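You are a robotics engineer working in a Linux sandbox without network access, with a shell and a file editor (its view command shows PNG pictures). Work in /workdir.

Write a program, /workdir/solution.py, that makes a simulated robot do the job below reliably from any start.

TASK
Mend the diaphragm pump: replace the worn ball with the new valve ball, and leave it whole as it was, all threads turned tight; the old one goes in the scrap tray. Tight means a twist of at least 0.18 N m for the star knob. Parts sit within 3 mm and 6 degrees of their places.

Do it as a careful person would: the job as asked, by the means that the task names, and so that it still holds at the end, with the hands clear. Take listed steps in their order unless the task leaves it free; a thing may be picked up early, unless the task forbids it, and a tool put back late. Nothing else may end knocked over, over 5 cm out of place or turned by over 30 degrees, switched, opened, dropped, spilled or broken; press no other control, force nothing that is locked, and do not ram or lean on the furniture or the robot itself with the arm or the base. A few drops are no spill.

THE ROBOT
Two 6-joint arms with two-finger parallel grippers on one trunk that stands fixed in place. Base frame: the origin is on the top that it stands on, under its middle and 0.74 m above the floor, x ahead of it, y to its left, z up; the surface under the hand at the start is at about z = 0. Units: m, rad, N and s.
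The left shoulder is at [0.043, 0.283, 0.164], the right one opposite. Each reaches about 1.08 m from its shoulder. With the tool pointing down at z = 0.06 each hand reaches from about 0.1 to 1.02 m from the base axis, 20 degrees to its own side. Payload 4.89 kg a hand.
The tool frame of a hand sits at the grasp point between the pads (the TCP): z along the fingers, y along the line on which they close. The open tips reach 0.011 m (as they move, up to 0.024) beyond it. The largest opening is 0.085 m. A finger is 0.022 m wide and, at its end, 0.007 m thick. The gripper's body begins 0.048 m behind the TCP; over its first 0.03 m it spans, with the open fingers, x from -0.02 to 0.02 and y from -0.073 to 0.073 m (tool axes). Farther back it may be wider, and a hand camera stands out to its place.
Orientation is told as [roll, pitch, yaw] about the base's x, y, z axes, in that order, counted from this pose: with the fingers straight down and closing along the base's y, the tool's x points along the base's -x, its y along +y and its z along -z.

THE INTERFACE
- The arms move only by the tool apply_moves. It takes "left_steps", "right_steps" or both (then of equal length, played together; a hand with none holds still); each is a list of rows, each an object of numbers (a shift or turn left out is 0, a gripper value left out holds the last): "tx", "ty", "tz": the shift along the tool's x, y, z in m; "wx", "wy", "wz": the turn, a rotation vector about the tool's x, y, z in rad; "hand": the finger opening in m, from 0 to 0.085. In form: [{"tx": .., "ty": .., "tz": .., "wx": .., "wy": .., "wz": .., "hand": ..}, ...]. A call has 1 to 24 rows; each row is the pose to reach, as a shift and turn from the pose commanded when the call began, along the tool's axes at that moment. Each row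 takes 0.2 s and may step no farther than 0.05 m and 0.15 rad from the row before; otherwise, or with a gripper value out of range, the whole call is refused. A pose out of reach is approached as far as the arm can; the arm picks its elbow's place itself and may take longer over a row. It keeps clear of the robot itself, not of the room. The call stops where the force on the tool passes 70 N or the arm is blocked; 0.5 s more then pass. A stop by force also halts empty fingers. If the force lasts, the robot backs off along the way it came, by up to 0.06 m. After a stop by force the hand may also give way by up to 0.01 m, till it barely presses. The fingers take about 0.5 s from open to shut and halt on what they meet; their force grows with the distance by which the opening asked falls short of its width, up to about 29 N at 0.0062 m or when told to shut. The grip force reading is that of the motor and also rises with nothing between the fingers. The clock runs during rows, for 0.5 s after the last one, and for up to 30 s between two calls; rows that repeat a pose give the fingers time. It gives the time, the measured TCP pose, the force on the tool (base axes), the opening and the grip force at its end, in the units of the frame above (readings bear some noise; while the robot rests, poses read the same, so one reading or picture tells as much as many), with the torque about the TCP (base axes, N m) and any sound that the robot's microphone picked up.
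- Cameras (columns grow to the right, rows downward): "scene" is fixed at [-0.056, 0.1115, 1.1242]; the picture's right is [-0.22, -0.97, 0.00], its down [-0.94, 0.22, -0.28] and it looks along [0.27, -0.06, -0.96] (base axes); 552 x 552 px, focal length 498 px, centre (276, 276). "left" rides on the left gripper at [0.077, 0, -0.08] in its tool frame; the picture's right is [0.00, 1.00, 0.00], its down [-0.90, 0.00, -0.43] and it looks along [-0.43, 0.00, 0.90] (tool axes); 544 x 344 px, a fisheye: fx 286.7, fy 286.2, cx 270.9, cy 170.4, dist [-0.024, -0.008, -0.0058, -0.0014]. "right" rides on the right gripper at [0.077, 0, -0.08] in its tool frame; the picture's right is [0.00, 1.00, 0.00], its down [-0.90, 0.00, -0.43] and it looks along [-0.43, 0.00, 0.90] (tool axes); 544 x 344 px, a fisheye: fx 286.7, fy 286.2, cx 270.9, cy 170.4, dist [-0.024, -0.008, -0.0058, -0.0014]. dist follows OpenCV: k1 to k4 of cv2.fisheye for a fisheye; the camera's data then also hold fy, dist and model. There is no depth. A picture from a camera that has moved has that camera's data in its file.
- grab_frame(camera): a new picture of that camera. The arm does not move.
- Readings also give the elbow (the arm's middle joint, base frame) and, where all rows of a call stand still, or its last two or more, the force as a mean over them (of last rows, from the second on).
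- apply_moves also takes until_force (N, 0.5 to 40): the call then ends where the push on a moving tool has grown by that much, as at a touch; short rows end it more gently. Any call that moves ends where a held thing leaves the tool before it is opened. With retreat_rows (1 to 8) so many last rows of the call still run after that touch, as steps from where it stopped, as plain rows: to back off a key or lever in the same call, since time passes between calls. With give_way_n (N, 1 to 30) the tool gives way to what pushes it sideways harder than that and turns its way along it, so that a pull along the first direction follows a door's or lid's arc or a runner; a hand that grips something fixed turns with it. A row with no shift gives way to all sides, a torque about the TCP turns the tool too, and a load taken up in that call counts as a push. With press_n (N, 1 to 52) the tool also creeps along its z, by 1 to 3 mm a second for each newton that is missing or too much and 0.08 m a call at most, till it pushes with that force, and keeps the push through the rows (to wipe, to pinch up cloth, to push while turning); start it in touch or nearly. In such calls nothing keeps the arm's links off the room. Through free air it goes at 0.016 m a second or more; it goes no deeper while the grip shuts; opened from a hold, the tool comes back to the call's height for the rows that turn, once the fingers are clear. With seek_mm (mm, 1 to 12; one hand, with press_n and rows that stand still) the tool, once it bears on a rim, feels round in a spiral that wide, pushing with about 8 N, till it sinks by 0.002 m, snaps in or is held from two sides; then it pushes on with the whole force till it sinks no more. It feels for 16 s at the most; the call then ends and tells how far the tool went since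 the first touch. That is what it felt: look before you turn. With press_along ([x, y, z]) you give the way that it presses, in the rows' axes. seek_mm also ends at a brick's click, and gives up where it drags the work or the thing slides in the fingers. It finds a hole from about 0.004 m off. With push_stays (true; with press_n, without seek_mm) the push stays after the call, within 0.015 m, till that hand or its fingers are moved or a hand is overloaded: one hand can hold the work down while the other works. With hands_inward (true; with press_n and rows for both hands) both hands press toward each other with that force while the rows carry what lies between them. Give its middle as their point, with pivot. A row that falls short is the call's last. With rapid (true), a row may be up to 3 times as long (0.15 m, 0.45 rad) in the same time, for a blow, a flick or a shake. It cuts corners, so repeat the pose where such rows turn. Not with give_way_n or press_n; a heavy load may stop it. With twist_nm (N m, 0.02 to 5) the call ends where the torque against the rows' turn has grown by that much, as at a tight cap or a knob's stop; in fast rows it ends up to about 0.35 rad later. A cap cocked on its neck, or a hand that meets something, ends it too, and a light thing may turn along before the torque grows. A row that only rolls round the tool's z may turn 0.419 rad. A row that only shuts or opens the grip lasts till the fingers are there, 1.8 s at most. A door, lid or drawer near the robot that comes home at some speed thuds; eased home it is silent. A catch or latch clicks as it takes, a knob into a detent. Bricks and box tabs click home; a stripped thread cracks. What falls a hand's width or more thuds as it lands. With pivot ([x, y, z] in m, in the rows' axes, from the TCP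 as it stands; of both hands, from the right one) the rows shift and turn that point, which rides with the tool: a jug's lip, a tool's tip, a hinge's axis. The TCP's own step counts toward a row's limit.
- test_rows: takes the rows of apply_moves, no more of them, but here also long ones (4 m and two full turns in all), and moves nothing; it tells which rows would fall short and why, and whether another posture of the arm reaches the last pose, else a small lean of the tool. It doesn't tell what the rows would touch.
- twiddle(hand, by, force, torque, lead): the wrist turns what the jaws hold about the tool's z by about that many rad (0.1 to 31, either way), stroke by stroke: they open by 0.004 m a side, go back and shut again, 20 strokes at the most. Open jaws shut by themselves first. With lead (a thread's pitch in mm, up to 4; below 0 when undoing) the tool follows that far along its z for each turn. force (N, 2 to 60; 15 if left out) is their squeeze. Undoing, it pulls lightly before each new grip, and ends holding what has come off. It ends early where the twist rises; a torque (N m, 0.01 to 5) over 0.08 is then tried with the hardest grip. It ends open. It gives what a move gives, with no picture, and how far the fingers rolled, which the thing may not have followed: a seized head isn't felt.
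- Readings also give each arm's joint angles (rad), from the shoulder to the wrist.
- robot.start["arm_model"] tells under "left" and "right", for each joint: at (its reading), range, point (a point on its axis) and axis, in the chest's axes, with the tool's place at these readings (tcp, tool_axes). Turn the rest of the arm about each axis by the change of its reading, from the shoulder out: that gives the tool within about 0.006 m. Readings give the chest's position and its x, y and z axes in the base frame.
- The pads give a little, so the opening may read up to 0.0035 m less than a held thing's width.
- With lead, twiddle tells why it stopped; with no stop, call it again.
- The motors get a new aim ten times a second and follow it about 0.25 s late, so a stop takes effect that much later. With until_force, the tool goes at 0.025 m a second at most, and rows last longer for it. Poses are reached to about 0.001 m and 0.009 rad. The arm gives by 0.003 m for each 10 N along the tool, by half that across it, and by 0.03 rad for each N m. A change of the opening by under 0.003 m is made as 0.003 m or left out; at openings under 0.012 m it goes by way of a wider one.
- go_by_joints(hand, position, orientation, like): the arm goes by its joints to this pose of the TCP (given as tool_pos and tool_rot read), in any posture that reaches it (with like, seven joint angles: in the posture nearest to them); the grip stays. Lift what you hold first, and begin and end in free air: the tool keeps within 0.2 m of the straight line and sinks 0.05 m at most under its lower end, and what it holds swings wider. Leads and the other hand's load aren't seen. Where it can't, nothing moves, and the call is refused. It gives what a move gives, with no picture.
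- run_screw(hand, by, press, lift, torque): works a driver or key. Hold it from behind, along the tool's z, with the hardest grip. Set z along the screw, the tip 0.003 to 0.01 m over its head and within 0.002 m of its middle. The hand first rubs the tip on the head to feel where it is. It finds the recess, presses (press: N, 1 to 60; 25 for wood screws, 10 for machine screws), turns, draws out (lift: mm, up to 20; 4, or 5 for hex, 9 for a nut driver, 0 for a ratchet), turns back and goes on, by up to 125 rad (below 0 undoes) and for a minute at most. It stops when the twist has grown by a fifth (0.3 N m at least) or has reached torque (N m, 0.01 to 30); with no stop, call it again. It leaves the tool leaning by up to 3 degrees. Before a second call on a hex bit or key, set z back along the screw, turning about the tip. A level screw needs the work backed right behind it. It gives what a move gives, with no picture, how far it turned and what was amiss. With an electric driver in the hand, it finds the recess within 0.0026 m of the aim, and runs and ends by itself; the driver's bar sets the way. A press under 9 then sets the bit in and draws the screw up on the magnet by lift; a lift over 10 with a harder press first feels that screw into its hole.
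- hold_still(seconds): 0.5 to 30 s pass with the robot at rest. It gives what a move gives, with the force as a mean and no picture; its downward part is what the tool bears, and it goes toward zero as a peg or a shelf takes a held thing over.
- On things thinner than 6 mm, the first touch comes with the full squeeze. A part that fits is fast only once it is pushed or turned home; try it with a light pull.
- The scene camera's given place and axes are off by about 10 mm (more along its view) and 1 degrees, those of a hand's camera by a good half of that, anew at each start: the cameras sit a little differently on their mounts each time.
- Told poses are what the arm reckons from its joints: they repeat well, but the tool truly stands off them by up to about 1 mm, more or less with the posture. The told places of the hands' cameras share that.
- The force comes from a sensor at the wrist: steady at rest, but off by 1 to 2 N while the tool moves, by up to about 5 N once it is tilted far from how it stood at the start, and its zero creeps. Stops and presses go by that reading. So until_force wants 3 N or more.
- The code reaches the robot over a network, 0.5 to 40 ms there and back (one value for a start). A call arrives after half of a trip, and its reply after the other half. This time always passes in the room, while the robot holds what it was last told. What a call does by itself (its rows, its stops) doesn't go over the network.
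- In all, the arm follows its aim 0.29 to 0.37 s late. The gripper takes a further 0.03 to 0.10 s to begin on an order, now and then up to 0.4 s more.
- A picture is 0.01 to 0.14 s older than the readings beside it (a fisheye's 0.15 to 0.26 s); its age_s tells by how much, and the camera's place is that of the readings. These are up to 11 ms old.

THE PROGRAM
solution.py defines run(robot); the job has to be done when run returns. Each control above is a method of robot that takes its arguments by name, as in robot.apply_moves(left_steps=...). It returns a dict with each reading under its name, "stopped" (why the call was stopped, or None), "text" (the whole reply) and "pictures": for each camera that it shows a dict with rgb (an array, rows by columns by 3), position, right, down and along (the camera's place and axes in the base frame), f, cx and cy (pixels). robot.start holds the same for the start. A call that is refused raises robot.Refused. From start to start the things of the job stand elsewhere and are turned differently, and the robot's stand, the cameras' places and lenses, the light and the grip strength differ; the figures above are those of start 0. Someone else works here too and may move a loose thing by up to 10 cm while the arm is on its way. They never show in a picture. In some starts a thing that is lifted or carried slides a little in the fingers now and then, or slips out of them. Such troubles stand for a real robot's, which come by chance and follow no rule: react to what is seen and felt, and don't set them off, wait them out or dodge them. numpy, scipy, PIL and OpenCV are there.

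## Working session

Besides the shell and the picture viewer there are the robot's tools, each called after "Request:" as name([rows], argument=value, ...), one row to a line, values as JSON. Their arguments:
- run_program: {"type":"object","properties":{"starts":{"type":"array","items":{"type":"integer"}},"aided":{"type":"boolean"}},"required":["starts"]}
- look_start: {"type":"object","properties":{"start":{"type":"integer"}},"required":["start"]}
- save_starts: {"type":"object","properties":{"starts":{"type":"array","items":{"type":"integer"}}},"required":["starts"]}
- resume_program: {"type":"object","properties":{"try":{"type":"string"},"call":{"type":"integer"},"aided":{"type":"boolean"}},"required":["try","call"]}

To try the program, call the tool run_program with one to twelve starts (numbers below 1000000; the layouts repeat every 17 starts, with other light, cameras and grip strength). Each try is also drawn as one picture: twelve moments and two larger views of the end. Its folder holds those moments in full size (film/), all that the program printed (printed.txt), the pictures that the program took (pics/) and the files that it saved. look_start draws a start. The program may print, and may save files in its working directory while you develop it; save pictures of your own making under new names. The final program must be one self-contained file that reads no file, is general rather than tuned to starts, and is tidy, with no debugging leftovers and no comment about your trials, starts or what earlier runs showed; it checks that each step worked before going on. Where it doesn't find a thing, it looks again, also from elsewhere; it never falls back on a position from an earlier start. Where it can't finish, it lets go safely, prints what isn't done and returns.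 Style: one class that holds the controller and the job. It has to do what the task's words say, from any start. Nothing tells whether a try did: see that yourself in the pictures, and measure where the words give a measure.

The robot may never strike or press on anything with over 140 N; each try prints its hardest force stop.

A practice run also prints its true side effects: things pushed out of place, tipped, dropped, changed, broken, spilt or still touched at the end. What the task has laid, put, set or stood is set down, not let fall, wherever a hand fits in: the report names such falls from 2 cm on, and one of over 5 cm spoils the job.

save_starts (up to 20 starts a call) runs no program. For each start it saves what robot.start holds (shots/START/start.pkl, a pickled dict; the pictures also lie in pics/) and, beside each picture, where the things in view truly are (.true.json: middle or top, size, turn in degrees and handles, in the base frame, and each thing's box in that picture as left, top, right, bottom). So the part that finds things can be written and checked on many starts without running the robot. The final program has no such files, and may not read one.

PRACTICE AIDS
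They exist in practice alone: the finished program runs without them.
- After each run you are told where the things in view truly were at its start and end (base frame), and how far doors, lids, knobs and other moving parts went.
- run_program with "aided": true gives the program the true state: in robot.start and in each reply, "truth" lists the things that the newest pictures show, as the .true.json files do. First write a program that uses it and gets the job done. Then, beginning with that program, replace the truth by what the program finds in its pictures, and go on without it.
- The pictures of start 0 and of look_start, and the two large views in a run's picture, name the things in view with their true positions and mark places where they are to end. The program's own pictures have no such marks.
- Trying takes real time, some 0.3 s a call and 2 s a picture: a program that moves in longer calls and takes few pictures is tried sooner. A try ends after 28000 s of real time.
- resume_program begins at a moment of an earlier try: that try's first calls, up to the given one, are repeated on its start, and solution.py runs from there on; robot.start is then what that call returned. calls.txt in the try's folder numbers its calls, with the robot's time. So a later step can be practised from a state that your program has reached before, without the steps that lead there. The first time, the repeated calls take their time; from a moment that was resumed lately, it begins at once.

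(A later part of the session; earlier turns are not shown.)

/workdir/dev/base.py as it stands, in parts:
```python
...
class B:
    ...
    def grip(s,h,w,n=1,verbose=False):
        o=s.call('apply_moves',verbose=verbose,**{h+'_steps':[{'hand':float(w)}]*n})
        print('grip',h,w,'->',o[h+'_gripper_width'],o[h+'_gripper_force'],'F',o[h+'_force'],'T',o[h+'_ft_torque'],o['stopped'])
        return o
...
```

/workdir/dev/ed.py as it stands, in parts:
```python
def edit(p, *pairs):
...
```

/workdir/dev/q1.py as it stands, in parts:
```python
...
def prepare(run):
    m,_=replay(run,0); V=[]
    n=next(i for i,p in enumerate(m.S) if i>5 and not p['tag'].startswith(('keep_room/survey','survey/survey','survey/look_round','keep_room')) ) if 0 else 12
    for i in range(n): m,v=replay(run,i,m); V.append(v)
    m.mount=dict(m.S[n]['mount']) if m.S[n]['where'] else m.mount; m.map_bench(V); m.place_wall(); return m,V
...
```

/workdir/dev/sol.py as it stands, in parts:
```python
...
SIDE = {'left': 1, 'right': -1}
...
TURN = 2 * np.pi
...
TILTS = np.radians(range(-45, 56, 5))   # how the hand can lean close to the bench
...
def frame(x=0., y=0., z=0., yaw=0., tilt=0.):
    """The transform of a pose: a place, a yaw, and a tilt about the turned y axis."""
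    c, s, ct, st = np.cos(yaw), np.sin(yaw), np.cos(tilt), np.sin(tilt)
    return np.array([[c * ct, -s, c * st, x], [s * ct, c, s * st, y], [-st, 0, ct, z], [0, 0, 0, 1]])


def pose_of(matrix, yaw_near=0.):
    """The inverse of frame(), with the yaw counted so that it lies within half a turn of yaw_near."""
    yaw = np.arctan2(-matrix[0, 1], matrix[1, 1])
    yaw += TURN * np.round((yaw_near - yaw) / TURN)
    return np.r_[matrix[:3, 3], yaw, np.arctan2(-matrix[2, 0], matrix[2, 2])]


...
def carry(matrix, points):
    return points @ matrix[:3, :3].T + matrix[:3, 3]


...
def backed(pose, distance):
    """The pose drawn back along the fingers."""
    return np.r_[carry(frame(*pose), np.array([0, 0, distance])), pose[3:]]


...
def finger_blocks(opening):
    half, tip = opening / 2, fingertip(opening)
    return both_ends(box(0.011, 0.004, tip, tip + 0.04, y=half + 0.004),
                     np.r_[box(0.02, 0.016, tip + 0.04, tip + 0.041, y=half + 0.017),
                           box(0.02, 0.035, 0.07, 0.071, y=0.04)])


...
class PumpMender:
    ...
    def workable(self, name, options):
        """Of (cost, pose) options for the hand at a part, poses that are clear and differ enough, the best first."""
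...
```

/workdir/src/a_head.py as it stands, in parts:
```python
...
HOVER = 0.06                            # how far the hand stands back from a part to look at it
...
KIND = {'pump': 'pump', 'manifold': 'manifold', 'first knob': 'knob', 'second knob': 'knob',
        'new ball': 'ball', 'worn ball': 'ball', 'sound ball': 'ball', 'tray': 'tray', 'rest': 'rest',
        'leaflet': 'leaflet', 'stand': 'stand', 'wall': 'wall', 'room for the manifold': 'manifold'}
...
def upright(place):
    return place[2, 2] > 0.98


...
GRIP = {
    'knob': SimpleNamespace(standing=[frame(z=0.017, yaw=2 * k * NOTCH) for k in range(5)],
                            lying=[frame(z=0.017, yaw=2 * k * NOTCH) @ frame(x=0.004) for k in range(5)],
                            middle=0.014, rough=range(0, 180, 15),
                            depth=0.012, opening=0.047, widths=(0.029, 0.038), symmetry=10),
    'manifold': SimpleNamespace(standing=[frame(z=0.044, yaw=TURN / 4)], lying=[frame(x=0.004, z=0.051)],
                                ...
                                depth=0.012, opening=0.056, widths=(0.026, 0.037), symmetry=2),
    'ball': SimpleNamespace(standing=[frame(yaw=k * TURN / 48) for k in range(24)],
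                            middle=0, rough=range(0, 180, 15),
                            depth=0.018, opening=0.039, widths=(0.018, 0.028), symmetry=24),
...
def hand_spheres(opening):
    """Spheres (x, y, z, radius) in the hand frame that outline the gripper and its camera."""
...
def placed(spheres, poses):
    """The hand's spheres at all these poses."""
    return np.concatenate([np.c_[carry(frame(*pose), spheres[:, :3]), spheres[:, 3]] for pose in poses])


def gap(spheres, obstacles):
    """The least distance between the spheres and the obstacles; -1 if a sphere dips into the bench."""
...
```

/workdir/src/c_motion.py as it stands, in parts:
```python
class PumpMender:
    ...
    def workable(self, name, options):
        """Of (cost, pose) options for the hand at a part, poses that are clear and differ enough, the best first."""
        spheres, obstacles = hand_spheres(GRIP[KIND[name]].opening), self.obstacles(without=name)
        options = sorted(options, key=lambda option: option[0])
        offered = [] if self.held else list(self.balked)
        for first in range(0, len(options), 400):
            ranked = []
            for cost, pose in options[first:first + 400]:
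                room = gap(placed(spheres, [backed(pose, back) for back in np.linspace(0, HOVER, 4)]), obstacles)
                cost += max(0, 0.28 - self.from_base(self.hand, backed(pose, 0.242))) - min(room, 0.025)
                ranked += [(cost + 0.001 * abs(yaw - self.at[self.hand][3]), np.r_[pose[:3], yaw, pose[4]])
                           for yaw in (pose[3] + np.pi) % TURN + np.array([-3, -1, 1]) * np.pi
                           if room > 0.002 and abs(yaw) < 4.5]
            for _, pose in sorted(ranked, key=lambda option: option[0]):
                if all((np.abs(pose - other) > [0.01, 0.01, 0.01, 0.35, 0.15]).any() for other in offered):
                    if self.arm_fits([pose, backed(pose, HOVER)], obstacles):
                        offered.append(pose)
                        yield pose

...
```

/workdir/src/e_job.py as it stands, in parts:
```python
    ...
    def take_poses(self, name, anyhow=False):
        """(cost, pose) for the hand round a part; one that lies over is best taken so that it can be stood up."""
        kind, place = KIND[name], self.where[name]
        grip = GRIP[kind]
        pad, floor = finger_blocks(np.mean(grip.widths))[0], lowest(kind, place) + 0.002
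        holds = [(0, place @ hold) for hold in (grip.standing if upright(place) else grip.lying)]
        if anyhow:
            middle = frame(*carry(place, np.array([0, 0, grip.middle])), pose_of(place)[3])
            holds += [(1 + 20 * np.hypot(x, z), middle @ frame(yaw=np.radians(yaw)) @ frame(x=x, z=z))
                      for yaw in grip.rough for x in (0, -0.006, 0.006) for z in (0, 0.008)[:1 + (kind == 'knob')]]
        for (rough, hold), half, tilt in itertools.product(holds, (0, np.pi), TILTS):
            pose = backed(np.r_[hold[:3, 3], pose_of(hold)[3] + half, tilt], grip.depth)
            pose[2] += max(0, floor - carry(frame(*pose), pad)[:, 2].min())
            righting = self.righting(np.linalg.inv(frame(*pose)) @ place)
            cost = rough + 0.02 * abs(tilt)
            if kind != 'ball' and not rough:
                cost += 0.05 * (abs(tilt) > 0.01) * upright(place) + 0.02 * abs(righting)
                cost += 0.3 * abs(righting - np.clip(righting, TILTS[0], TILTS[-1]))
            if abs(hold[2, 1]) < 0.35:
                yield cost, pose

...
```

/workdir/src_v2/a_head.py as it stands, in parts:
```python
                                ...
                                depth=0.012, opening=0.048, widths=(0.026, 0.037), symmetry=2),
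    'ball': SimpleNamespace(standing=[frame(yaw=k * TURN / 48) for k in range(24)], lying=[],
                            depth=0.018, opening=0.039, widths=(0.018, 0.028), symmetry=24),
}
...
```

```bash
cd /workdir && cat src/b_vision.py; cat src/x_aid.py; cat src/y_drop.py; cat dev/mk.sh; cat dev/q1.py; cat dev/off.py; ls; ls tries 2>/dev/null | tail -20
```

```text
# -------------------------------------------------------------------- pictures

def ramp(values, low, high):
    return np.clip((values - low) / (high - low), 0, 1)


def tones(rgb):
    """For each pixel the logarithms of its warmth (red over blue), tint (purple over green) and lightness."""
    log = np.log(cv2.GaussianBlur(rgb.astype(np.float32), (0, 0), 0.9) + 8)
    return log @ np.array([[1, 0, -1], [0.5, -1, 0.5], [1 / 3, 1 / 3, 1 / 3]], np.float32).T


def colour_maps(tone):
    """How much each pixel shows of each colour, given its tones counted from the bench's; solid is all but bench."""
    warm, tint, light = np.moveaxis(tone, -1, 0)
    solid = np.maximum(ramp(tint, 0.008, 0.048), ramp(np.abs(warm), 0.1, 0.3))
    bench_near = cv2.dilate(np.exp(light) * (1 - solid), np.ones((7, 7))) + 1e-3
    solid = np.maximum(solid, ramp(np.exp(light) / bench_near, 0.9, 0.2))
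    red = ramp(tint, 0.2, 0.38)
    grey = solid * ramp(np.abs(warm), 0.35, 0.2) * (1 - red)
    return {'solid': solid, 'grey': grey, 'white': grey * ramp(light, -0.8, -0.25), 'red': red,
            'dark': solid * ramp(light, 0, -0.6) * (1 - red), 'brown': ramp(warm, 0.2, 0.45) * (1 - red),
            'brass': ramp(warm + 0.4 * light, 0.1, 0.3) * (1 - red), 'shade': ramp(light, 0.8, -2.2)}


def masked(view, pixels):
    """The view with NaN in its colour maps at these pixels."""
    maps = {colour: np.where(pixels, np.nan, shares).astype(np.float32) for colour, shares in view.maps.items()}
    return SimpleNamespace(**{**vars(view), 'maps': maps})


def lens(view, points):
    """The pixels at which points, given in the camera's axes, appear."""
    radius = np.hypot(points[..., 0], points[..., 1]) + 1e-9
    angle = np.minimum(np.arctan2(radius, points[..., 2]), 1.4)
    bent = angle * np.polyval(np.r_[view.dist[::-1], 1], angle ** 2)
    return (points[..., :2] * (bent / radius)[..., None] * view.focal + view.centre).astype(np.float32)


def sample(image, pixels):
    """The image at a table of pixels; NaN outside it."""
    return cv2.remap(image, pixels, None, cv2.INTER_LINEAR, borderValue=(np.nan,) * 4)


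def mean_seen(values, axis=None):
    """The mean over what isn't NaN; 0 where all is."""
    return np.nansum(values, axis=axis) / np.maximum((~np.isnan(values)).sum(axis=axis), 1)


def rim(block, spacing=0.01):
    """Points along the outline of a convex block, given in the camera's axes, and the outward directions there."""
    flat = block[:, :2] / np.maximum(block[:, 2:], 0.01)
    corners = block[cv2.convexHull(flat.astype(np.float32), returnPoints=False)[:, 0]]
    sides = np.roll(corners, -1, 0) - corners
    outward = np.cross(sides, corners)
    size = np.linalg.norm(outward, axis=1) + 1e-12
    run = np.r_[0, np.cumsum(size / (corners ** 2).sum(axis=1))]
    stations = np.linspace(0, run[-1], 3 + int(run[-1] / spacing), endpoint=False)
    side, share = np.divmod(np.interp(stations, run, np.arange(len(run))), 1)
    side = side.astype(int)
    return corners[side] + sides[side] * share[:, None], (outward / size[:, None])[side]


def silhouette(view, rims):
    marks = np.zeros(view.size, np.float32)
    for points, _ in rims:
        cv2.fillPoly(marks, [np.round(lens(view, points) * 8).astype(np.int32)], 1, shift=3)
    return marks


def edges(view, blocks, colour, reach):
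    """Search the picture up to reach pixels across the outline of blocks that are given in the camera's axes.

    For each visible point of the outline this gives the point, its outward direction in pixels a metre, how many
    pixels farther out the best edge lies, that edge's strength, and how solid and how coloured it is just inside.
    Last comes the share of the outline that lies in the picture.
    """
    rims = [rim(block) for block in blocks]
    points, outward = map(np.concatenate, zip(*rims))
    pixel = np.linalg.norm(points, axis=1, keepdims=True) / view.focal[0]
    middle = reach + 3
    steps = np.arange(-middle, middle + 1)
    across = lens(view, points[:, None] + (outward * pixel)[:, None] * steps[:, None])
    solid, coloured, shade = profiles = np.array([sample(view.maps[key], across) for key in ('solid', colour, 'shade')])
    visible = sample(silhouette(view, rims), across[:, middle + 2:middle + 4]).max(axis=1) < 0.3
    visible &= ~np.isnan(solid[:, middle - 3:middle + 4]).any(axis=1)
    of_solid, of_colour, of_shade = np.nan_to_num(
        profiles[..., :-4] + profiles[..., 1:-3] - profiles[..., 3:-1] - profiles[..., 4:]) / 2.4
    before_other_things = 0.5 * np.tanh(15 * np.abs(of_shade)) * np.nan_to_num(solid[:, 4:])
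    drop = np.max([of_solid, of_colour, (of_solid + of_colour) * 0.6, before_other_things], axis=0)
    best = (drop[:, 1:-1] - 0.3 * np.abs(steps[3:-3]) / reach).argmax(axis=1) + 1
    before, peak, after = (drop[np.arange(len(best)), best + k] for k in (-1, 0, 1))
    miss = best - reach - 1 + np.clip((after - before) / np.maximum(2 * (2 * peak - before - after), 1e-3), -1, 1)
    found = points, outward / pixel, miss, peak * (peak > 0.25), solid[:, middle - 3], coloured[:, middle - 3]
    return *(values[visible] for values in found), np.mean(~np.isnan(solid[:, middle]))




# ---- development only: logging against the truth (the truth steers nothing)
import pickle, time, sys, traceback
LOUD = True; T0 = time.monotonic(); REAL = 4500
TRUE = {'knob': ('star knob',), 'manifold': ('outlet manifold',), 'ball': ('valve ball', 'worn ball'),
        'tray': ('scrap tray',), 'rest': ('ball rest',), 'leaflet': ('leaflet',), 'pump': ('outlet manifold',)}
def true_place(t, kind):
    if 'top' in t: return frame(t['top'][0], t['top'][1], 0, np.radians(t['yaw'] + 90))
    c = np.array(t['centre']); yaw = np.radians(t['yaw'])
    if kind == 'ball': return frame(*c)
    if kind == 'knob': return frame(*c, yaw) @ frame(-0.0012, 0, -0.011)
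    return frame(c[0], c[1], 0 if kind == 'pump' else c[2] - t['size'][2] / 2, yaw + np.pi / 2)
def r3(a): return np.round(np.array(a, float), 3).tolist()
class Spy:
    def __init__(s, robot, owner): s.r, s.o = robot, owner
    def __getattr__(s, k): return getattr(s.r, k)
    def grab_frame(s, **k):
        o = s.r.grab_frame(**k); s.o.truth = o.get('truth') or []; return o
class Aided(PumpMender):
    def __init__(s, robot):
        super().__init__(Spy(robot, s)); s.meta = []; s.log = open('log.txt', 'w'); s.truth = []; s.fits = []; s.cpu = time.process_time()
    def say(s, *a, loud=False):
        print('%6.1f' % s.now['clock'], *a, file=s.log, flush=True)
        if loud and LOUD: print('%.0f' % s.now['clock'], *a)
    def call(s, control, **k):
        cpu = time.process_time() - s.cpu
        if cpu > 2: s.say('CPU %.1f' % cpu, [f.name for f in traceback.extract_stack()[-7:-1]])
        st = super().call(control, **k); s.cpu = time.process_time()
        rows = k.get(s.hand + '_steps', [])
        extra = [l for l in s.now['text'].split('\n') if 'sound' in l or 'heard' in l or 'micro' in l]
        s.say('   ', control, len(rows), {a: b for a, b in k.items() if 'steps' not in a}, s.hand, np.round(s.measured_pose(s.hand), 4).tolist(), 'w', s.read('gripper_width'), 'F', s.read('force').tolist(), 'T', s.read('ft_torque').tolist(), (st or '')[:130], extra or '')
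        if st and not k.keys() & {'until_force', 'torque', 'twist_nm', 'seek_mm'}: s.say('STOP', st[:110], r3(s.measured_pose(s.hand)), loud=True)
        return st
    def mind_the_time(s):
        if time.monotonic() - T0 > REAL: raise RuntimeError('real time is up')
        super().mind_the_time()
    def shortfall(s, way):
        t = super().shortfall(way)
        if t and len(way) != 2: s.say('NOT IN REACH', r3(way[-1]), t[26:150])
        return t
    def look(s):
        v = super().look()
        tag = '/'.join(f.name for f in traceback.extract_stack()[-4:-1] if f.name not in ('mend', 'persist')) + ' ' + getattr(s, 'sought', '')
        s.meta.append(dict(tag=tag, cam=s.hand, truth=s.truth, held=s.held, in_hand=s.in_hand.copy(), where={k: v.copy() for k, v in s.where.items()}, clock=s.now['clock'],
                           mount=s.mount, read={k: v for k, v in s.now.items() if k not in ('pictures', 'text', 'truth', 'arm_model')}))
        pickle.dump(s.meta, open('meta.pkl', 'wb')); s.say('LOOK', len(s.meta) - 1, tag); v.truth = s.truth
        return v
    def fit(s, views, *a, **k):
        f = super().fit(views, *a, **k); s.fits.append((round(float(f.quality), 2), round(float(f.place[2, 2]), 1))); return f
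    def judge(s, what, name, truth):
        kind, place = KIND[name], s.where[name]
        ts = [t for t in truth if t['name'] in TRUE[kind] and (t['name'] == 'worn ball') == (name == 'worn ball')]
        best = sorted(s.fits)[::-1]; best = best[:1] + [f for f in best if f[1] != best[0][1]][:1]; s.fits = []
        if not ts: return s.say(what, name, r3(place[:3, 3]), 'NO TRUTH', best, loud=kind != 'leaflet')
        t = min(ts, key=lambda t: apart(true_place(t, kind), place)); T = true_place(t, kind)
        tilt = np.degrees(np.arccos(np.clip(place[2, 2], -1, 1))); odd = kind != 'ball' and (tilt > 5 or (t.get('tilt') or 0) > 5)
        if odd:
            pts = carry(place, np.concatenate(SHAPE[kind])); d = ((pts.min(0) + pts.max(0)) / 2 - t['centre']) * 1000
        else: d = (place - T)[:3, 3] * 1000
        per = {'knob': 72, 'ball': 1e-9}.get(kind, 180); dy = (np.degrees(pose_of(place)[3] - pose_of(T)[3]) + per / 2) % per - per / 2
        s.say(what, name, r3(place[:3, 3]), 'err', np.round(d, 1).tolist(), 'yaw %.1f' % dy, 'tilt %.0f/%s' % (tilt, t.get('tilt')), best, loud=odd or (np.linalg.norm(d) > (8 if kind in ('tray', 'leaflet') else 4)))
    def locate(s, name, views):
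        f = super().locate(name, views); s.say('LOCATE', name, len(views), '%.2f' % f.quality, None if f.place is None else r3(f.place[:3, 3])); return f
    def find(s, name, views):
        s.fits = []; ok = super().find(name, views)
        if ok: s.judge('FOUND', name, [t for v in views for t in v.truth])
        else: s.say('NOT FOUND', name, sorted(s.fits)[::-1][:3], loud=True)
        return ok
    def look_again(s, name):
        s.fits = []; s.sought = name; ok = super().look_again(name)
        if ok: s.judge('AGAIN', name, s.truth)
        return ok
    def search(s, name):
        s.sought = name; s.say('SEARCH', name, r3(s.where.get(name, np.eye(4))[:3, 3]), s.fits[-1:], loud=True); n = len(s.meta); s.fits = []; super().search(name)
        s.judge('FOUND after %d' % (len(s.meta) - n), name, [t for m in s.meta[n:] for t in m['truth']])
    def survey(s):
        ok = super().survey(); s.say('SURVEYED', ok, {h: np.round(p[:3, 3], 4).tolist() for h, p in s.pump_for.items()}, loud=not ok); return ok
    def hover(s, name, options, hands, *a):
        p = super().hover(name, options, hands, *a); s.say('HOVER', name, s.hand, 'held', s.held, None if p is None else r3(p), loud=p is None); return p
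    def take(s, name, bound_for):
        n = len(s.balked); ok = super().take(name, bound_for); s.say('TAKE', name, ok, 'BALKED' * (len(s.balked) > n), loud=len(s.balked) > n); return ok
    def put(s, places, onto=None):
        name = s.held; ok = super().put(places, onto); s.say('PUT', name, ok, s.held, loud=not ok); return ok
    def start_thread(s, top):
        t = super().start_thread(top); s.say('THREAD', t, loud=not t); return t
    def persist(s, step, *a):
        s.say('STEP', step.__name__, a); return super().persist(step, *a)
def run(robot):
    m = Aided(robot); t = time.process_time()
    try: m.mend()
    except Exception: print(traceback.format_exc()[-900:])
    print('END %.0f' % m.now['clock'], 'cpu', round(time.process_time() - t))


# ---- development only: lets parts fall on purpose, to practise getting them back
MISS = None; WHOLE = False
class Drops(Aided):
    left = {}; countdown = None; since = None; carrying = False
    def __init__(s, robot):
        super().__init__(robot); s.rng = np.random.default_rng(int(abs(robot.start['pictures']['scene']['rgb'].sum()))); s.drops = []; s.missed = {}; s.miss = np.zeros(5)
    def venture(s, poses):
        if s.held and s.left.get(s.held, 0) > 0 and s.held_straight() and s.countdown is None and (not WHOLE or s.rng.random() < 0.6):
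            zs = np.array([p[2] for p in poses]); ok = np.nonzero(zs > LEAST_Z)[0]
            if len(ok) and (zs.max() > 0.15 or s.rng.random() < 0.3):
                k = int(s.rng.choice(ok)); poses = poses[:k + 2]; s.countdown = k; s.left[s.held] -= 1
        return super().venture(poses)
    def send(s, rows, **k):
        if not s.held: s.countdown = None
        if s.countdown is not None:
            if s.countdown < len(rows):
                rows[s.countdown]['hand'] = 0.056; s.countdown = None; name = s.held
                if KIND[name] == 'knob':
                    for r in rows[-2:]: r['wy'] += 0.06
                st = super().send(rows, **k); at = s.measured(s.hand) @ s.in_hand
                s.call('hold_still', seconds=3); super().send([{'hand': 0.}]); s.dropped = (name, at); s.since = s.now['clock']
                return st or 'dropped'
            s.countdown -= len(rows)
        return super().send(rows, **k)
    def spy(s, name):
        s.robot.grab_frame(camera='scene'); s.meta.append(dict(tag='scene', cam='scene', clock=s.now['clock'], truth=s.truth, where={}, mount=s.mount))
        ts = [t for t in s.truth if t['name'] in TRUE[KIND[name]] and (t['name'] == 'worn ball') == (name == 'worn ball')]
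        others = [p for n, p in s.where.items() if n != name and KIND[n] == KIND[name] and (n == 'worn ball') == (name == 'worn ball')]
        return [t for t in ts if all(np.linalg.norm(p[:3, 3] - t['centre']) > 0.03 for p in others)]
    def search(s, name):
        d, s.dropped = getattr(s, 'dropped', None), None
        if d:
            ts = s.spy(name); t = ts[0] if ts else None
            s.say('DROP', name, 'from', r3(d[1][:3, 3]), 'to', t and (r3(t['centre']), t.get('tilt'), 'way %.3f' % np.linalg.norm(d[1][:2, 3] - t['centre'][:2])), loud=True)
            if t and t['centre'][2] < -0.1: s.where.pop(name, None); raise RuntimeError('on the floor')
        super().search(name)
    def look(s):
        if not WHOLE and s.since and s.now['clock'] - s.since > 500: s.since = None; raise RuntimeError('practice time is up')
        return super().look()
    def put_poses(s, places):
        if MISS and places and places[0][2, 3] > 0.1 and s.held not in s.missed:
            a = s.rng.uniform(0, TURN); r = s.rng.uniform(*MISS); s.missed[s.held] = s.miss = np.array([r * np.cos(a), r * np.sin(a), 0, s.rng.normal(0, 0.012) * (s.held == 'manifold'), 0])
            s.say('DONE miss', s.held, r3(s.miss))
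        for c, p in super().put_poses(places): yield c, p + s.miss * (places[0][2, 3] > 0.1)
    def take(s, *a):
        s.miss = np.zeros(5); return super().take(*a)
    def attempt(s, step, *a):
        try: s.since = None; return s.persist(step, *a)
        except RuntimeError as e:
            s.say('FAILED', step.__name__, a, e, loud=True); s.since = None
            if s.held: s.let_go()
    def mend(s):
        if WHOLE: s.left = dict(LEFT); return super().mend()
        s.persist(s.keep_room); s.left = dict(LEFT)
        if 'first knob' in LEFT:
            s.where.pop('room for the manifold'); s.left = dict.fromkeys(KNOBS, 1)
            for n in [n for n in KNOBS if s.attempt(s.take_off, n)]:
                s.left[n] = LEFT[n] - 1; s.say('DONE', n, n in s.where and s.attempt(s.screw_on, n), loud=True)
        else:
            for step in [*[(s.take_off, n) for n in (*KNOBS, 'manifold')], (s.review, 'pump', ('worn ball', 'sound ball')), (s.scrap,), (s.fill_seats,), (s.close_pump,)]:
                try: s.say('DONE', step[0].__name__, s.attempt(*step), loud=step[0].__name__ in ('close_pump', 'scrap', 'fill_seats'))
                except KeyError as e: s.say('LOST', e, loud=True)
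        s.let_go()
def run(robot):
    m = Drops(robot); t = time.process_time()
    try: m.mend()
    except Exception: print(traceback.format_exc()[-900:])
    print('END %.0f' % m.now['clock'], 'cpu', round(time.process_time() - t))
#!/bin/sh
# mk.sh [aid] : build solution.py (with the logging subclass if "aid") and dev/sol.py
cd /workdir
cat src/a_head.py src/b_vision.py src/c_motion.py src/d_sight.py src/e_job.py > dev/sol.py
if [ "$1" = aid ]; then cat dev/sol.py src/x_aid.py > solution.py; fi
if [ "$1" = final ]; then cp dev/sol.py solution.py; fi
if [ "$1" = drop ]; then cat dev/sol.py src/x_aid.py src/y_drop.py > solution.py; echo "$2" >> solution.py; fi
"""replays every look_round of a search through locate()"""
from off import *
import os
def prepare(run):
    m,_=replay(run,0); V=[]
    n=next(i for i,p in enumerate(m.S) if i>5 and not p['tag'].startswith(('keep_room/survey','survey/survey','survey/look_round','keep_room')) ) if 0 else 12
    for i in range(n): m,v=replay(run,i,m); V.append(v)
    m.mount=dict(m.S[n]['mount']) if m.S[n]['where'] else m.mount; m.map_bench(V); m.place_wall(); return m,V
def groups(m):
    g=[]
    for i,p in enumerate(m.S):
        ok=i>=12 and 'look_round' in p['tag'] and 'find_balls/look_round' not in p['tag']
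        if g and (not ok or len(g)==3 or p['cam']!=m.S[g[-1]]['cam']): yield g; g=[]
        if ok: g.append(i)
    if g: yield g
def centre(kind,place):
    pts=carry(place,np.concatenate(SHAPE[kind])); return (pts.min(0)+pts.max(0))/2
def case(m,run,g):
    V=[replay(run,i,m)[1] for i in g]; name=V[0].p['tag'].split(' ',1)[1]; kind=KIND[name]; m.where.pop(name,None)
    ts={tuple(t['centre']):t for v in V for t in v.p['truth'] if 'centre' in t and t['name'] in TRUE[kind] and (t['name']=='worn ball')==(name=='worn ball')}
    ts=[t for t in ts.values() if all(np.linalg.norm(centre(kind,p)-t['centre'])>0.02 for n,p in m.where.items() if KIND[n]==kind and 'room' not in n) and t['centre'][2]>-0.1]
    return V,name,kind,ts
if __name__=='__main__':
  for run in sys.argv[2:]:
    m,_=prepare(run); out=open(f'../v/q1_{run}.txt','w'); last=None; rep=0
    for g in groups(m):
        if len(g)<2: continue
        V,name,kind,ts=case(m,run,g)
        if sys.argv[1] not in ('all',kind): continue
        mid=np.mean([v.eye[:2,3] for v in V],axis=0)
        key=tuple(np.round(mid/0.03)); 
        if key==last: continue
        last=key
        t0=time.time(); f=m.locate(name,V); dt=time.time()-t0
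        t=min(ts,key=lambda t:np.linalg.norm(t['centre'][:2]-mid),default=None)
        if f.place is not None and ts: t=min(ts,key=lambda u:np.linalg.norm(u['centre']-centre(kind,f.place))>0.015 and 1+(u is not t))
        e=np.linalg.norm(t['centre']-centre(kind,f.place))*1000 if t and f.place is not None else 999
        tilt=np.degrees(np.arccos(np.clip(f.place[2,2],-1,1))) if f.place is not None else -1
        print(run,g[0],kind,'HIT' if e<15 else 'miss' if t else 'none','q %.2f'%f.quality,'err %.0f'%e,'tilt %.0f/%s'%(tilt,t and t.get('tilt')),'dist %.2f'%(np.linalg.norm(t['centre'][:2]-mid) if t else 9),
              'true',t and np.round(t['centre'],3).tolist(),'got',None if f.place is None else np.round(f.place[:3,3],3).tolist(),'%.1fs'%dt,file=out,flush=True)
"""offline harness: the real class, fed with recorded pictures"""
import sys,pickle,time,re,glob,json,numpy as np,cv2
sys.path.insert(0,'/workdir/dev')
from sol import *
from data import load,mosaic,save
np.set_printoptions(suppress=True,linewidth=200,precision=4)
class Fake:
    class Refused(Exception): pass
    def __init__(s,n): s.start=pickle.load(open(f'/workdir/shots/{n%17}/start.pkl','rb'))
    def hold_still(s,seconds): return dict(s.p['read'],stopped=None,text='')
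    def grab_frame(s,camera): return {'pictures':{camera:s.p}}
def rig(run):
    n=int(re.search(r'start(\d+)',run).group(1)); r=Fake(n); m=PumpMender(r); m.S=load('/workdir/runs/'+run); m.n=n
    for p in m.S: p['tag']={'s':'survey','c':'pump'}[p['tag'][0]] if re.fullmatch('[sc]\\d',p['tag']) else p['tag']
    return m
def view(m,i):
    p=m.S[i]; m.robot.p=p; m.hand=p['cam']; m.held=p.get('held'); m.in_hand=p.get('in_hand',np.eye(4))
    v=m.look(); v.p=p; v.rgb=p['rgb']; v.i=i; m.held=None
    return v
TRUE = {'knob': ('star knob',), 'manifold': ('outlet manifold',), 'ball': ('valve ball', 'worn ball'),
        'tray': ('scrap tray',), 'rest': ('ball rest',), 'leaflet': ('leaflet',),'pump':('outlet manifold',)}
def true_place(t, kind):
    if 'top' in t: return frame(t['top'][0], t['top'][1], 0, np.radians(t['yaw'] + 90))
    c = np.array(t['centre']); yaw = np.radians(t['yaw'])
    if kind == 'ball': return frame(*c)
    if kind == 'knob': return frame(*c, yaw) @ frame(-0.0012, 0, -0.011)
    return frame(c[0], c[1], 0 if kind=='pump' else c[2] - t['size'][2] / 2, yaw + np.pi / 2)
def err(name,place,views):
    kind=KIND[name]; ts=[t for v in views for t in (v.p['truth'] or []) if t['name'] in TRUE[kind] and (t['name']=='worn ball')==(name=='worn ball')]
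    if not ts: return 'no truth'
    t=min(ts,key=lambda t:apart(true_place(t,kind),place)); T=true_place(t,kind)
    per={'knob':72,'ball':1e-9}.get(kind,180)
    dy=(np.degrees(pose_of(place)[3]-pose_of(T)[3])+per/2)%per-per/2
    return 'd(mm) %s dyaw %.1f tilt %.0f/%s'%(np.round((place-T)[:3,3]*1000,1),dy,np.degrees(np.arccos(np.clip(place[2,2],-1,1))),t.get('tilt'))
def overlay(m,v,names=None,scale=2):
    im=cv2.resize(v.rgb,None,fx=scale,fy=scale,interpolation=cv2.INTER_CUBIC)
    for name,place in (names or m.where).items():
        for b in SHAPE[KIND[name]]:
            q=carry(m.to_camera(v)@place,b)
            if q[:,2].max()<0.01: continue
            u=lens(v,rim(q)[0]); cv2.polylines(im,[(((u+0.5)*scale-0.5)*8).astype(np.int32)],True,(255,255,0),1,cv2.LINE_AA,3)
    return im
def surveyed(run,npump=3):
    m=rig(run); V=[view(m,i) for i,p in enumerate(m.S) if p['tag']=='survey']
    m.map_bench(V); m.find('pump',V); m.where['manifold']=m.on_pump(0,DECK)
    for hand in 'right','left':
        V+=[view(m,i) for i,p in enumerate(m.S) if p['tag']=='pump' and p['cam']==hand][:npump]
        f=m.fit([v for v in V if v.hand==hand],'pump',m.where['pump'],FLAT,(14,10,6,3,2,2)); m.mount=f.mount; m.hand=hand; m.move_pump(f.place); m.pump_for[hand]=f.place
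    m.map_bench(V)
    return m,V
def closeup(m,v,name,place,half=60,scale=4,reach=2):
    """crops of picture, solid map and colour map with the outline's points"""
    c=lens(v,carry(m.to_camera(v),place[:3,3][None]+[0,0,0.005]))[0].round().astype(int)
    pts,out,miss,st,so,co,_=edges(v,[carry(m.to_camera(v)@place,b) for b in SHAPE[KIND[name]]],COLOUR[name],reach)
    ims=[]
    for k,a in enumerate((v.rgb,v.maps['solid'],v.maps[COLOUR[name]])):
        if a.ndim==2: a=np.where(np.isnan(a)[...,None],[0,0,90],np.nan_to_num(a)[...,None]*255).astype(np.uint8)
        else: a=(255*(a/255.)**0.7).astype(np.uint8)
        a=cv2.warpAffine(a,np.array([[scale,0,(half-c[0])*scale+(scale-1)/2],[0,scale,(half-c[1])*scale+(scale-1)/2]],float),(2*half*scale,)*2,flags=cv2.INTER_CUBIC)
        if k<2:
          for u,s,mi in zip(lens(v,pts),st,miss):
            cv2.circle(a,tuple(((u-c+half)*scale+(scale-1)/2).round().astype(int).tolist()),2,(255,0,0) if s==0 else (255,255,0) if abs(mi)>1.5 else (0,255,0) if s>0.45 else (0,200,255),-1)
        ims.append(a)
    return ims
def truth_place(p,name,near=None):
    kind=KIND[name]; ts=[t for t in p['truth'] if t['name'] in TRUE[kind] and (t['name']=='worn ball')==(name=='worn ball')]
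    near=p['where'][name] if near is None else near
    return min((true_place(t,kind) for t in ts),key=lambda P:apart(P,near))
def replay(run,i,m=None):
    """the mender as it stood at look i of a run of the new program, and that view"""
    if m is None:
        m=rig(run)
        for h in SIDE: view(m,[k for k,p in enumerate(m.S) if p['cam']==h][0])
    p=m.S[i]; m.where={k:v.copy() for k,v in p['where'].items()}; m.mount=dict(p['mount'])
    return m,view(m,i)
def zoom(m,v,centre,half,blocks,size=400,gamma=0.6):
    eye=np.linalg.inv(m.to_camera(v)); d=centre-eye[:3,3]; dist=np.linalg.norm(d); z=d/dist; x=np.cross(z,[0,0,1.]); x/=np.linalg.norm(x); y=np.cross(z,x)
    g=np.linspace(-half,half,size); X,Y=np.meshgrid(g,g); pts=centre+X[...,None]*x+Y[...,None]*y
    im=cv2.remap(v.rgb,lens(v,carry(np.linalg.inv(eye),pts)),None,cv2.INTER_CUBIC); im=(255*(im/255.)**gamma).astype(np.uint8)
    for p in blocks:
        q=(p-eye[:3,3])@np.array([x,y,z]).T; u=(q[:,:2]/q[:,2:]*dist/half+1)*(size-1)/2
        cv2.polylines(im,[(cv2.convexHull(u.astype(np.float32))*8).astype(np.int32)],True,(0,255,255),1,cv2.LINE_AA,3)
    return im
def between(run,a,b):
    m,_=replay(run,0); V=[]
    for i,p in enumerate(m.S):
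        if a<p['clock']<b: m,v=replay(run,i,m); V.append(v)
    return m,V
dev
pics
runs
shots
solution.py
src
src_v1
src_v2
src_v3
src_v4
start0
v
```

```bash
cd /workdir && ls runs | grep ^028; for s in 145 147 148 150 154; do echo == $s; head -c 1500 runs/028_start$s/printed.txt | cut -c1-170 | head -14; done
```

```text
028_start141
028_start142
028_start143
028_start144
028_start145
028_start146
028_start147
028_start148
028_start149
028_start150
028_start151
028_start154
== 145
the second knob slipped out
the manifold slipped out
Gave up: it takes too long. Not done: put the manifold back; screw the first knob tight; screw the second knob tight; look into the scrap tray; leave the worn ball in the
END 2491 cpu 529
== 147
the second knob slipped out
the manifold slipped out
Gave up: it takes too long. Not done: put the manifold back; screw the first knob tight; screw the second knob tight; look into the scrap tray; leave the worn ball in the
END 2519 cpu 498
== 148
the first knob slipped out
the second knob slipped out
the manifold slipped out
the manifold slipped out
Gave up: it takes too long. Not done: put the manifold back; screw the first knob tight; screw the second knob tight; look into the scrap tray; leave the worn ball in the
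END 2355 cpu 659
== 150
the manifold slipped out
the second knob slipped out
The pump is mended.
END 1892 cpu 279
== 154
the second knob slipped out
the manifold slipped out
Gave up: it takes too long. Not done: put the manifold back; screw the first knob tight; screw the second knob tight; look into the scrap tray; leave the worn ball in the
END 2640 cpu 390
```

```bash
cd /workdir; nproc; free -g | head -2
```

```text
2
               total        used        free      shared  buff/cache   available
Mem:               3           0           3           0           0           3
```

```bash
cd /workdir/dev && ./mk.sh && cat > /tmp/h1.py <<'EOF'
from q1 import *
import sol
for s in (145,147,148,154):
    run=f'028_start{s}'
    m,_=prepare(run)
    p=[p for p in m.S if p['where']][-1]
    m.where={k:v.copy() for k,v in p['where'].items()}; m.held=None
    P=m.where['manifold']
    print(s,'manifold',np.round(P[:3,3],3),'yaw %.0f'%np.degrees(pose_of(P)[3]),'up',np.round(P[:3,2],2),'axis',np.round(P[:3,1],2))
    print({k:np.round(v[:3,3],3).tolist() for k,v in m.where.items()})
    holds={'across port':frame(z=0.044,yaw=TURN/4),'along port':frame(z=0.05),
      'across ch+':frame(y=0.05,z=0.0175,yaw=TURN/4),'across ch-':frame(y=-0.05,z=0.0175,yaw=TURN/4),
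      'across sl+':frame(y=0.098,z=0.0175,yaw=TURN/4),'across sl-':frame(y=-0.098,z=0.0175,yaw=TURN/4)}
    for hand in SIDE:
      m.hand=hand
      for nm,h in holds.items():
        hold=P@h
        if abs(hold[2,1])>0.35:
            hold=frame(*hold[:3,3],pose_of(P)[3]+TURN/4)
        opts=[]
        for half,tilt in itertools.product((0,np.pi),TILTS):
            pose=backed(np.r_[hold[:3,3],pose_of(hold)[3]+half,tilt],0.012)
            pad=finger_blocks(0.03)[0]
            pose[2]+=max(0,0.002-carry(frame(*pose),pad)[:,2].min())
            opts.append((0.02*abs(tilt),pose))
        w=list(itertools.islice(m.workable('manifold',opts),20))
        print('   ',hand,nm,len(w),[int(round(np.degrees(x[4]))) for x in w[:8]])
EOF
PYTHONPATH=.:$PYTHONPATH python3 /tmp/h1.py
```

```text
145 manifold [0.374 0.209 0.   ] yaw -3 up [0. 0. 1.] axis [0.05 1.   0.  ]
{'stand': [0.0, 0.0, 0.0], 'pump': [0.164, 0.048, 0.0], 'manifold': [0.374, 0.209, 0.0], 'leaflet': [0.49, 0.088, 0.0], 'wall': [0.702, 0.032, 0.0], 'rest': [0.139, -0.205, 0.0], 'first knob': [0.322, 0.196, 0.0], 'second knob': [0.315, -0.059, 0.007], 'tray': [0.259, -0.21, 0.0], 'new ball': [0.164, -0.002, 0.133], 'worn ball': [0.258, -0.21, 0.017], 'sound ball': [0.164, 0.098, 0.133]}
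    left across port 0 []
    left along port 9 [0, -10, -20, 15, 25, -30, 10, 5]
    left across ch+ 0 []
    left across ch- 0 []
    left across sl+ 0 []
    left across sl- 0 []
    right across port 0 []
    right along port 9 [0, -10, -20, 15, -30, 25, 10, 35]
    right across ch+ 0 []
    right across ch- 0 []
    right across sl+ 0 []
    right across sl- 0 []
147 manifold [ 0.225 -0.048  0.   ] yaw 1 up [0. 0. 1.] axis [-0.01  1.    0.  ]
{'stand': [0.0, 0.0, 0.0], 'pump': [0.135, -0.05, 0.0], 'manifold': [0.225, -0.048, 0.0], 'leaflet': [-0.205, -0.111, 0.0], 'wall': [-0.405, -0.035, 0.0], 'rest': [0.16, 0.206, 0.0], 'first knob': [0.071, 0.11, 0.0], 'second knob': [-0.08, -0.009, 0.015], 'tray': [0.041, 0.211, 0.0], 'new ball': [0.135, 0.0, 0.133], 'worn ball': [0.04, 0.208, 0.017], 'sound ball': [0.135, -0.1, 0.133]}
    left across port 0 []
    left along port 13 [15, -10, 5, 25, -20, 35, 0, -30]
    left across ch+ 0 []
    left across ch- 0 []
    left across sl+ 0 []
    left across sl- 0 []
    right across port 0 []
    right along port 13 [15, -10, 5, 25, -20, 35, 0, -30]
    right across ch+ 0 []
    right across ch- 0 []
    right across sl+ 0 []
    right across sl- 0 []
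148 manifold [0.29  0.245 0.   ] yaw 20 up [0. 0. 1.] axis [-0.34  0.94  0.  ]
{'stand': [0.0, 0.0, 0.0], 'pump': [0.165, 0.051, 0.0], 'manifold': [0.29, 0.245, 0.0], 'leaflet': [0.425, 0.147, 0.0], 'wall': [0.702, 0.035, 0.0], 'rest': [0.14, -0.204, 0.0], 'first knob': [0.241, 0.205, 0.007], 'second knob': [0.197, -0.16, 0.022], 'tray': [0.262, -0.21, 0.0], 'new ball': [0.165, 0.001, 0.133], 'worn ball': [0.26, -0.212, 0.017], 'sound ball': [0.165, 0.101, 0.133]}
    left across port 0 []
    left along port 7 [0, 10, -10, 5, 15, -20, 25]
    left across ch+ 0 []
    left across ch- 0 []
    left across sl+ 0 []
    left across sl- 0 []
    right across port 0 []
    right along port 8 [0, -10, 10, -20, 20, 10, 30, -30]
    right across ch+ 0 []
    right across ch- 0 []
    right across sl+ 6 [-5, 5, -15, 15, -25, 25]
    right across sl- 0 []
154 manifold [ 0.326 -0.145  0.021] yaw 75 up [0.25 0.97 0.  ] axis [-0.97  0.25  0.  ]
{'stand': [0.0, 0.0, 0.0], 'pump': [0.166, 0.049, 0.0], 'manifold': [0.326, -0.145, 0.021], 'leaflet': [0.402, 0.12, 0.0], 'wall': [0.702, 0.033, 0.0], 'rest': [0.141, -0.205, 0.0], 'first knob': [0.253, 0.215, 0.0], 'second knob': [0.078, -0.122, 0.007], 'tray': [0.261, -0.211, 0.0], 'new ball': [0.166, -0.001, 0.133], 'worn ball': [0.258, -0.212, 0.017], 'sound ball': [0.165, 0.099, 0.133]}
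    left across port 0 []
    left along port 0 []
    left across ch+ 0 []
    left across ch- 0 []
    left across sl+ 6 [0, 10, -10, 20, 10, -20]
    left across sl- 0 []
    right across port 0 []
    right along port 0 []
    right across ch+ 0 []
    right across ch- 0 []
    right across sl+ 6 [0, 10, -10, 10, 20, -20]
    right across sl- 0 []
```

```bash
cd /workdir/dev && cat > /tmp/e.py <<'EOF'
from ed import edit
edit('src/e_job.py',
("""            middle = frame(*carry(place, np.array([0, 0, grip.middle])), pose_of(place)[3])
""","""            middle = frame(*carry(place, np.array([0, 0, grip.middle])), pose_of(place)[3])
            holds += [(1, place @ hold) for hold in grip.lying if upright(place)]
"""))
edit('src/a_head.py',
("""    'ball': SimpleNamespace(standing=[frame(yaw=k * TURN / 48) for k in range(24)],
""","""    'ball': SimpleNamespace(standing=[frame(yaw=k * TURN / 48) for k in range(24)], lying=[],
"""))
edit('src/c_motion.py',
("""        spheres, obstacles = hand_spheres(GRIP[KIND[name]].opening), self.obstacles(without=name)
        options = sorted(options, key=lambda option: option[0])
""","""        spheres = hand_spheres(GRIP[KIND[name]].opening)
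        obstacles, with_part = self.obstacles(without=name), self.obstacles()
        options = sorted(options, key=lambda option: option[0])
"""),
("""                room = gap(placed(spheres, [backed(pose, back) for back in np.linspace(0, HOVER, 4)]), obstacles)
""","""                swept = placed(spheres, [backed(pose, back) for back in np.linspace(0, HOVER, 4)])
                room = min(gap(swept, obstacles), np.sign(gap(swept, with_part)))
"""))
EOF
cp -r ../src /tmp/src_before; PYTHONPATH=.:$PYTHONPATH python3 /tmp/e.py; ./mk.sh; grep -nE "HOVER manifold|TAKE manifold|STOP|FOUND after.*manifold|DROP|PUT manifold" ../runs/028_start150/log.txt | cut -c1-190
```

```text
227: 368.5 HOVER manifold right held None [0.134, -0.05, 0.178, 1.567, 0.0]
235: 377.2 TAKE manifold True 
241: 396.1 DROP manifold from [-0.028, -0.153, 0.09] to ([-0.094, -0.188, 0.027], 180, 'way 0.075')
287: 478.3 FOUND after 12 manifold [-0.095, -0.188, 0.054] err [-0.8, -0.1, 0.0] yaw -0.3 tilt 180/180 [(0.71, -1.0), (0.45, 1.0)]
375: 597.0 HOVER manifold right held None [-0.097, -0.188, 0.027, 3.101, -0.175]
389: 614.3 FOUND after 3 manifold [-0.095, -0.188, 0.054] err [-0.7, -0.0, 0.0] yaw -0.4 tilt 180/180 [(0.72, -1.0), (0.43, 1.0)]
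390: 614.3 TAKE manifold False 
408: 641.7 HOVER manifold right held None [-0.097, -0.188, 0.027, 3.1, -0.175]
417: 650.9 TAKE manifold False BALKED
436: 677.9 HOVER manifold right held None [-0.099, -0.188, 0.025, 3.1, 0.0]
450: 695.0 FOUND after 3 manifold [-0.095, -0.188, 0.054] err [-0.8, -0.1, 0.0] yaw -0.8 tilt 180/180 [(0.71, -1.0), (0.43, 1.0)]
451: 695.0 TAKE manifold False 
470: 725.2 HOVER manifold right held None [-0.099, -0.188, 0.025, 3.093, 0.0]
476: 729.7 STOP stopped in row 2 (right hand): the force on the tool passed its limit at 71 N (the readings are from after the [-0.099, -0.185, 0.074, 3.091, -0.0]
481: 735.9 TAKE manifold False BALKED
503: 759.1 HOVER manifold left held None None
571: 759.1 HOVER manifold left held None None
587: 814.4 TAKE manifold False 
606: 846.6 HOVER manifold right held None [-0.098, -0.191, 0.026, 3.089, -0.087]
631: 884.7 FOUND after 6 manifold [-0.026, -0.214, 0.021] err [-2.8, -1.5, 0.2] yaw -0.3 tilt 90/90 [(0.72, -0.0), (0.63, 0.1)]
632: 884.7 TAKE manifold False 
657: 922.8 HOVER manifold right held None [0.018, -0.213, 0.027, 3.171, 0.611]
665: 929.8 TAKE manifold False BALKED
688: 954.3 HOVER manifold right held None [0.018, -0.213, 0.027, 0.03, -0.611]
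702: 970.6 FOUND after 3 manifold [-0.027, -0.214, 0.021] err [-2.4, -0.9, 0.2] yaw -0.3 tilt 90/90 [(0.71, -0.0), (0.11, -1.0)]
703: 970.6 TAKE manifold False 
727:1001.6 HOVER manifold right held None [0.017, -0.213, 0.027, 0.03, -0.611]
736:1008.8 TAKE manifold False BALKED
766:1063.2 HOVER manifold left held None [0.03, -0.213, 0.028, -3.112, -0.524]
787:1108.7 FOUND after 3 manifold [-0.027, -0.215, 0.021] err [-2.6, -1.5, 0.2] yaw -0.5 tilt 90/90 [(0.71, -0.0), (0.13, 0.6)]
788:1108.7 TAKE manifold False 
819:1165.3 HOVER manifold left held None [0.03, -0.213, 0.028, -3.115, -0.524]
829:1176.4 TAKE manifold True 
833:1189.8 HOVER manifold left held manifold [0.267, 0.117, 0.061, -3.138, 0.607]
849:1213.2 FOUND after 3 manifold [0.247, 0.117, 0.0] err [-0.5, -0.1, 0.0] yaw 0.4 tilt 0/0 [(0.77, 1.0), (0.6, -1.0)]
850:1213.2 PUT manifold True None
875:1276.1 HOVER manifold left held None [0.247, 0.117, 0.056, 1.577, 0.0]
883:1284.8 TAKE manifold True 
886:1291.5 HOVER manifold left held manifold [0.135, -0.05, 0.178, 1.574, 0.0]
895:1306.3 PUT manifold True None
896:1306.3 HOVER manifold left held None [0.135, -0.05, 0.178, 1.574, 0.0]
979:1476.9 DROP second knob from [0.175, -0.163, 0.185] to ([0.159, -0.254, 0.011], 180, 'way 0.092')
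```

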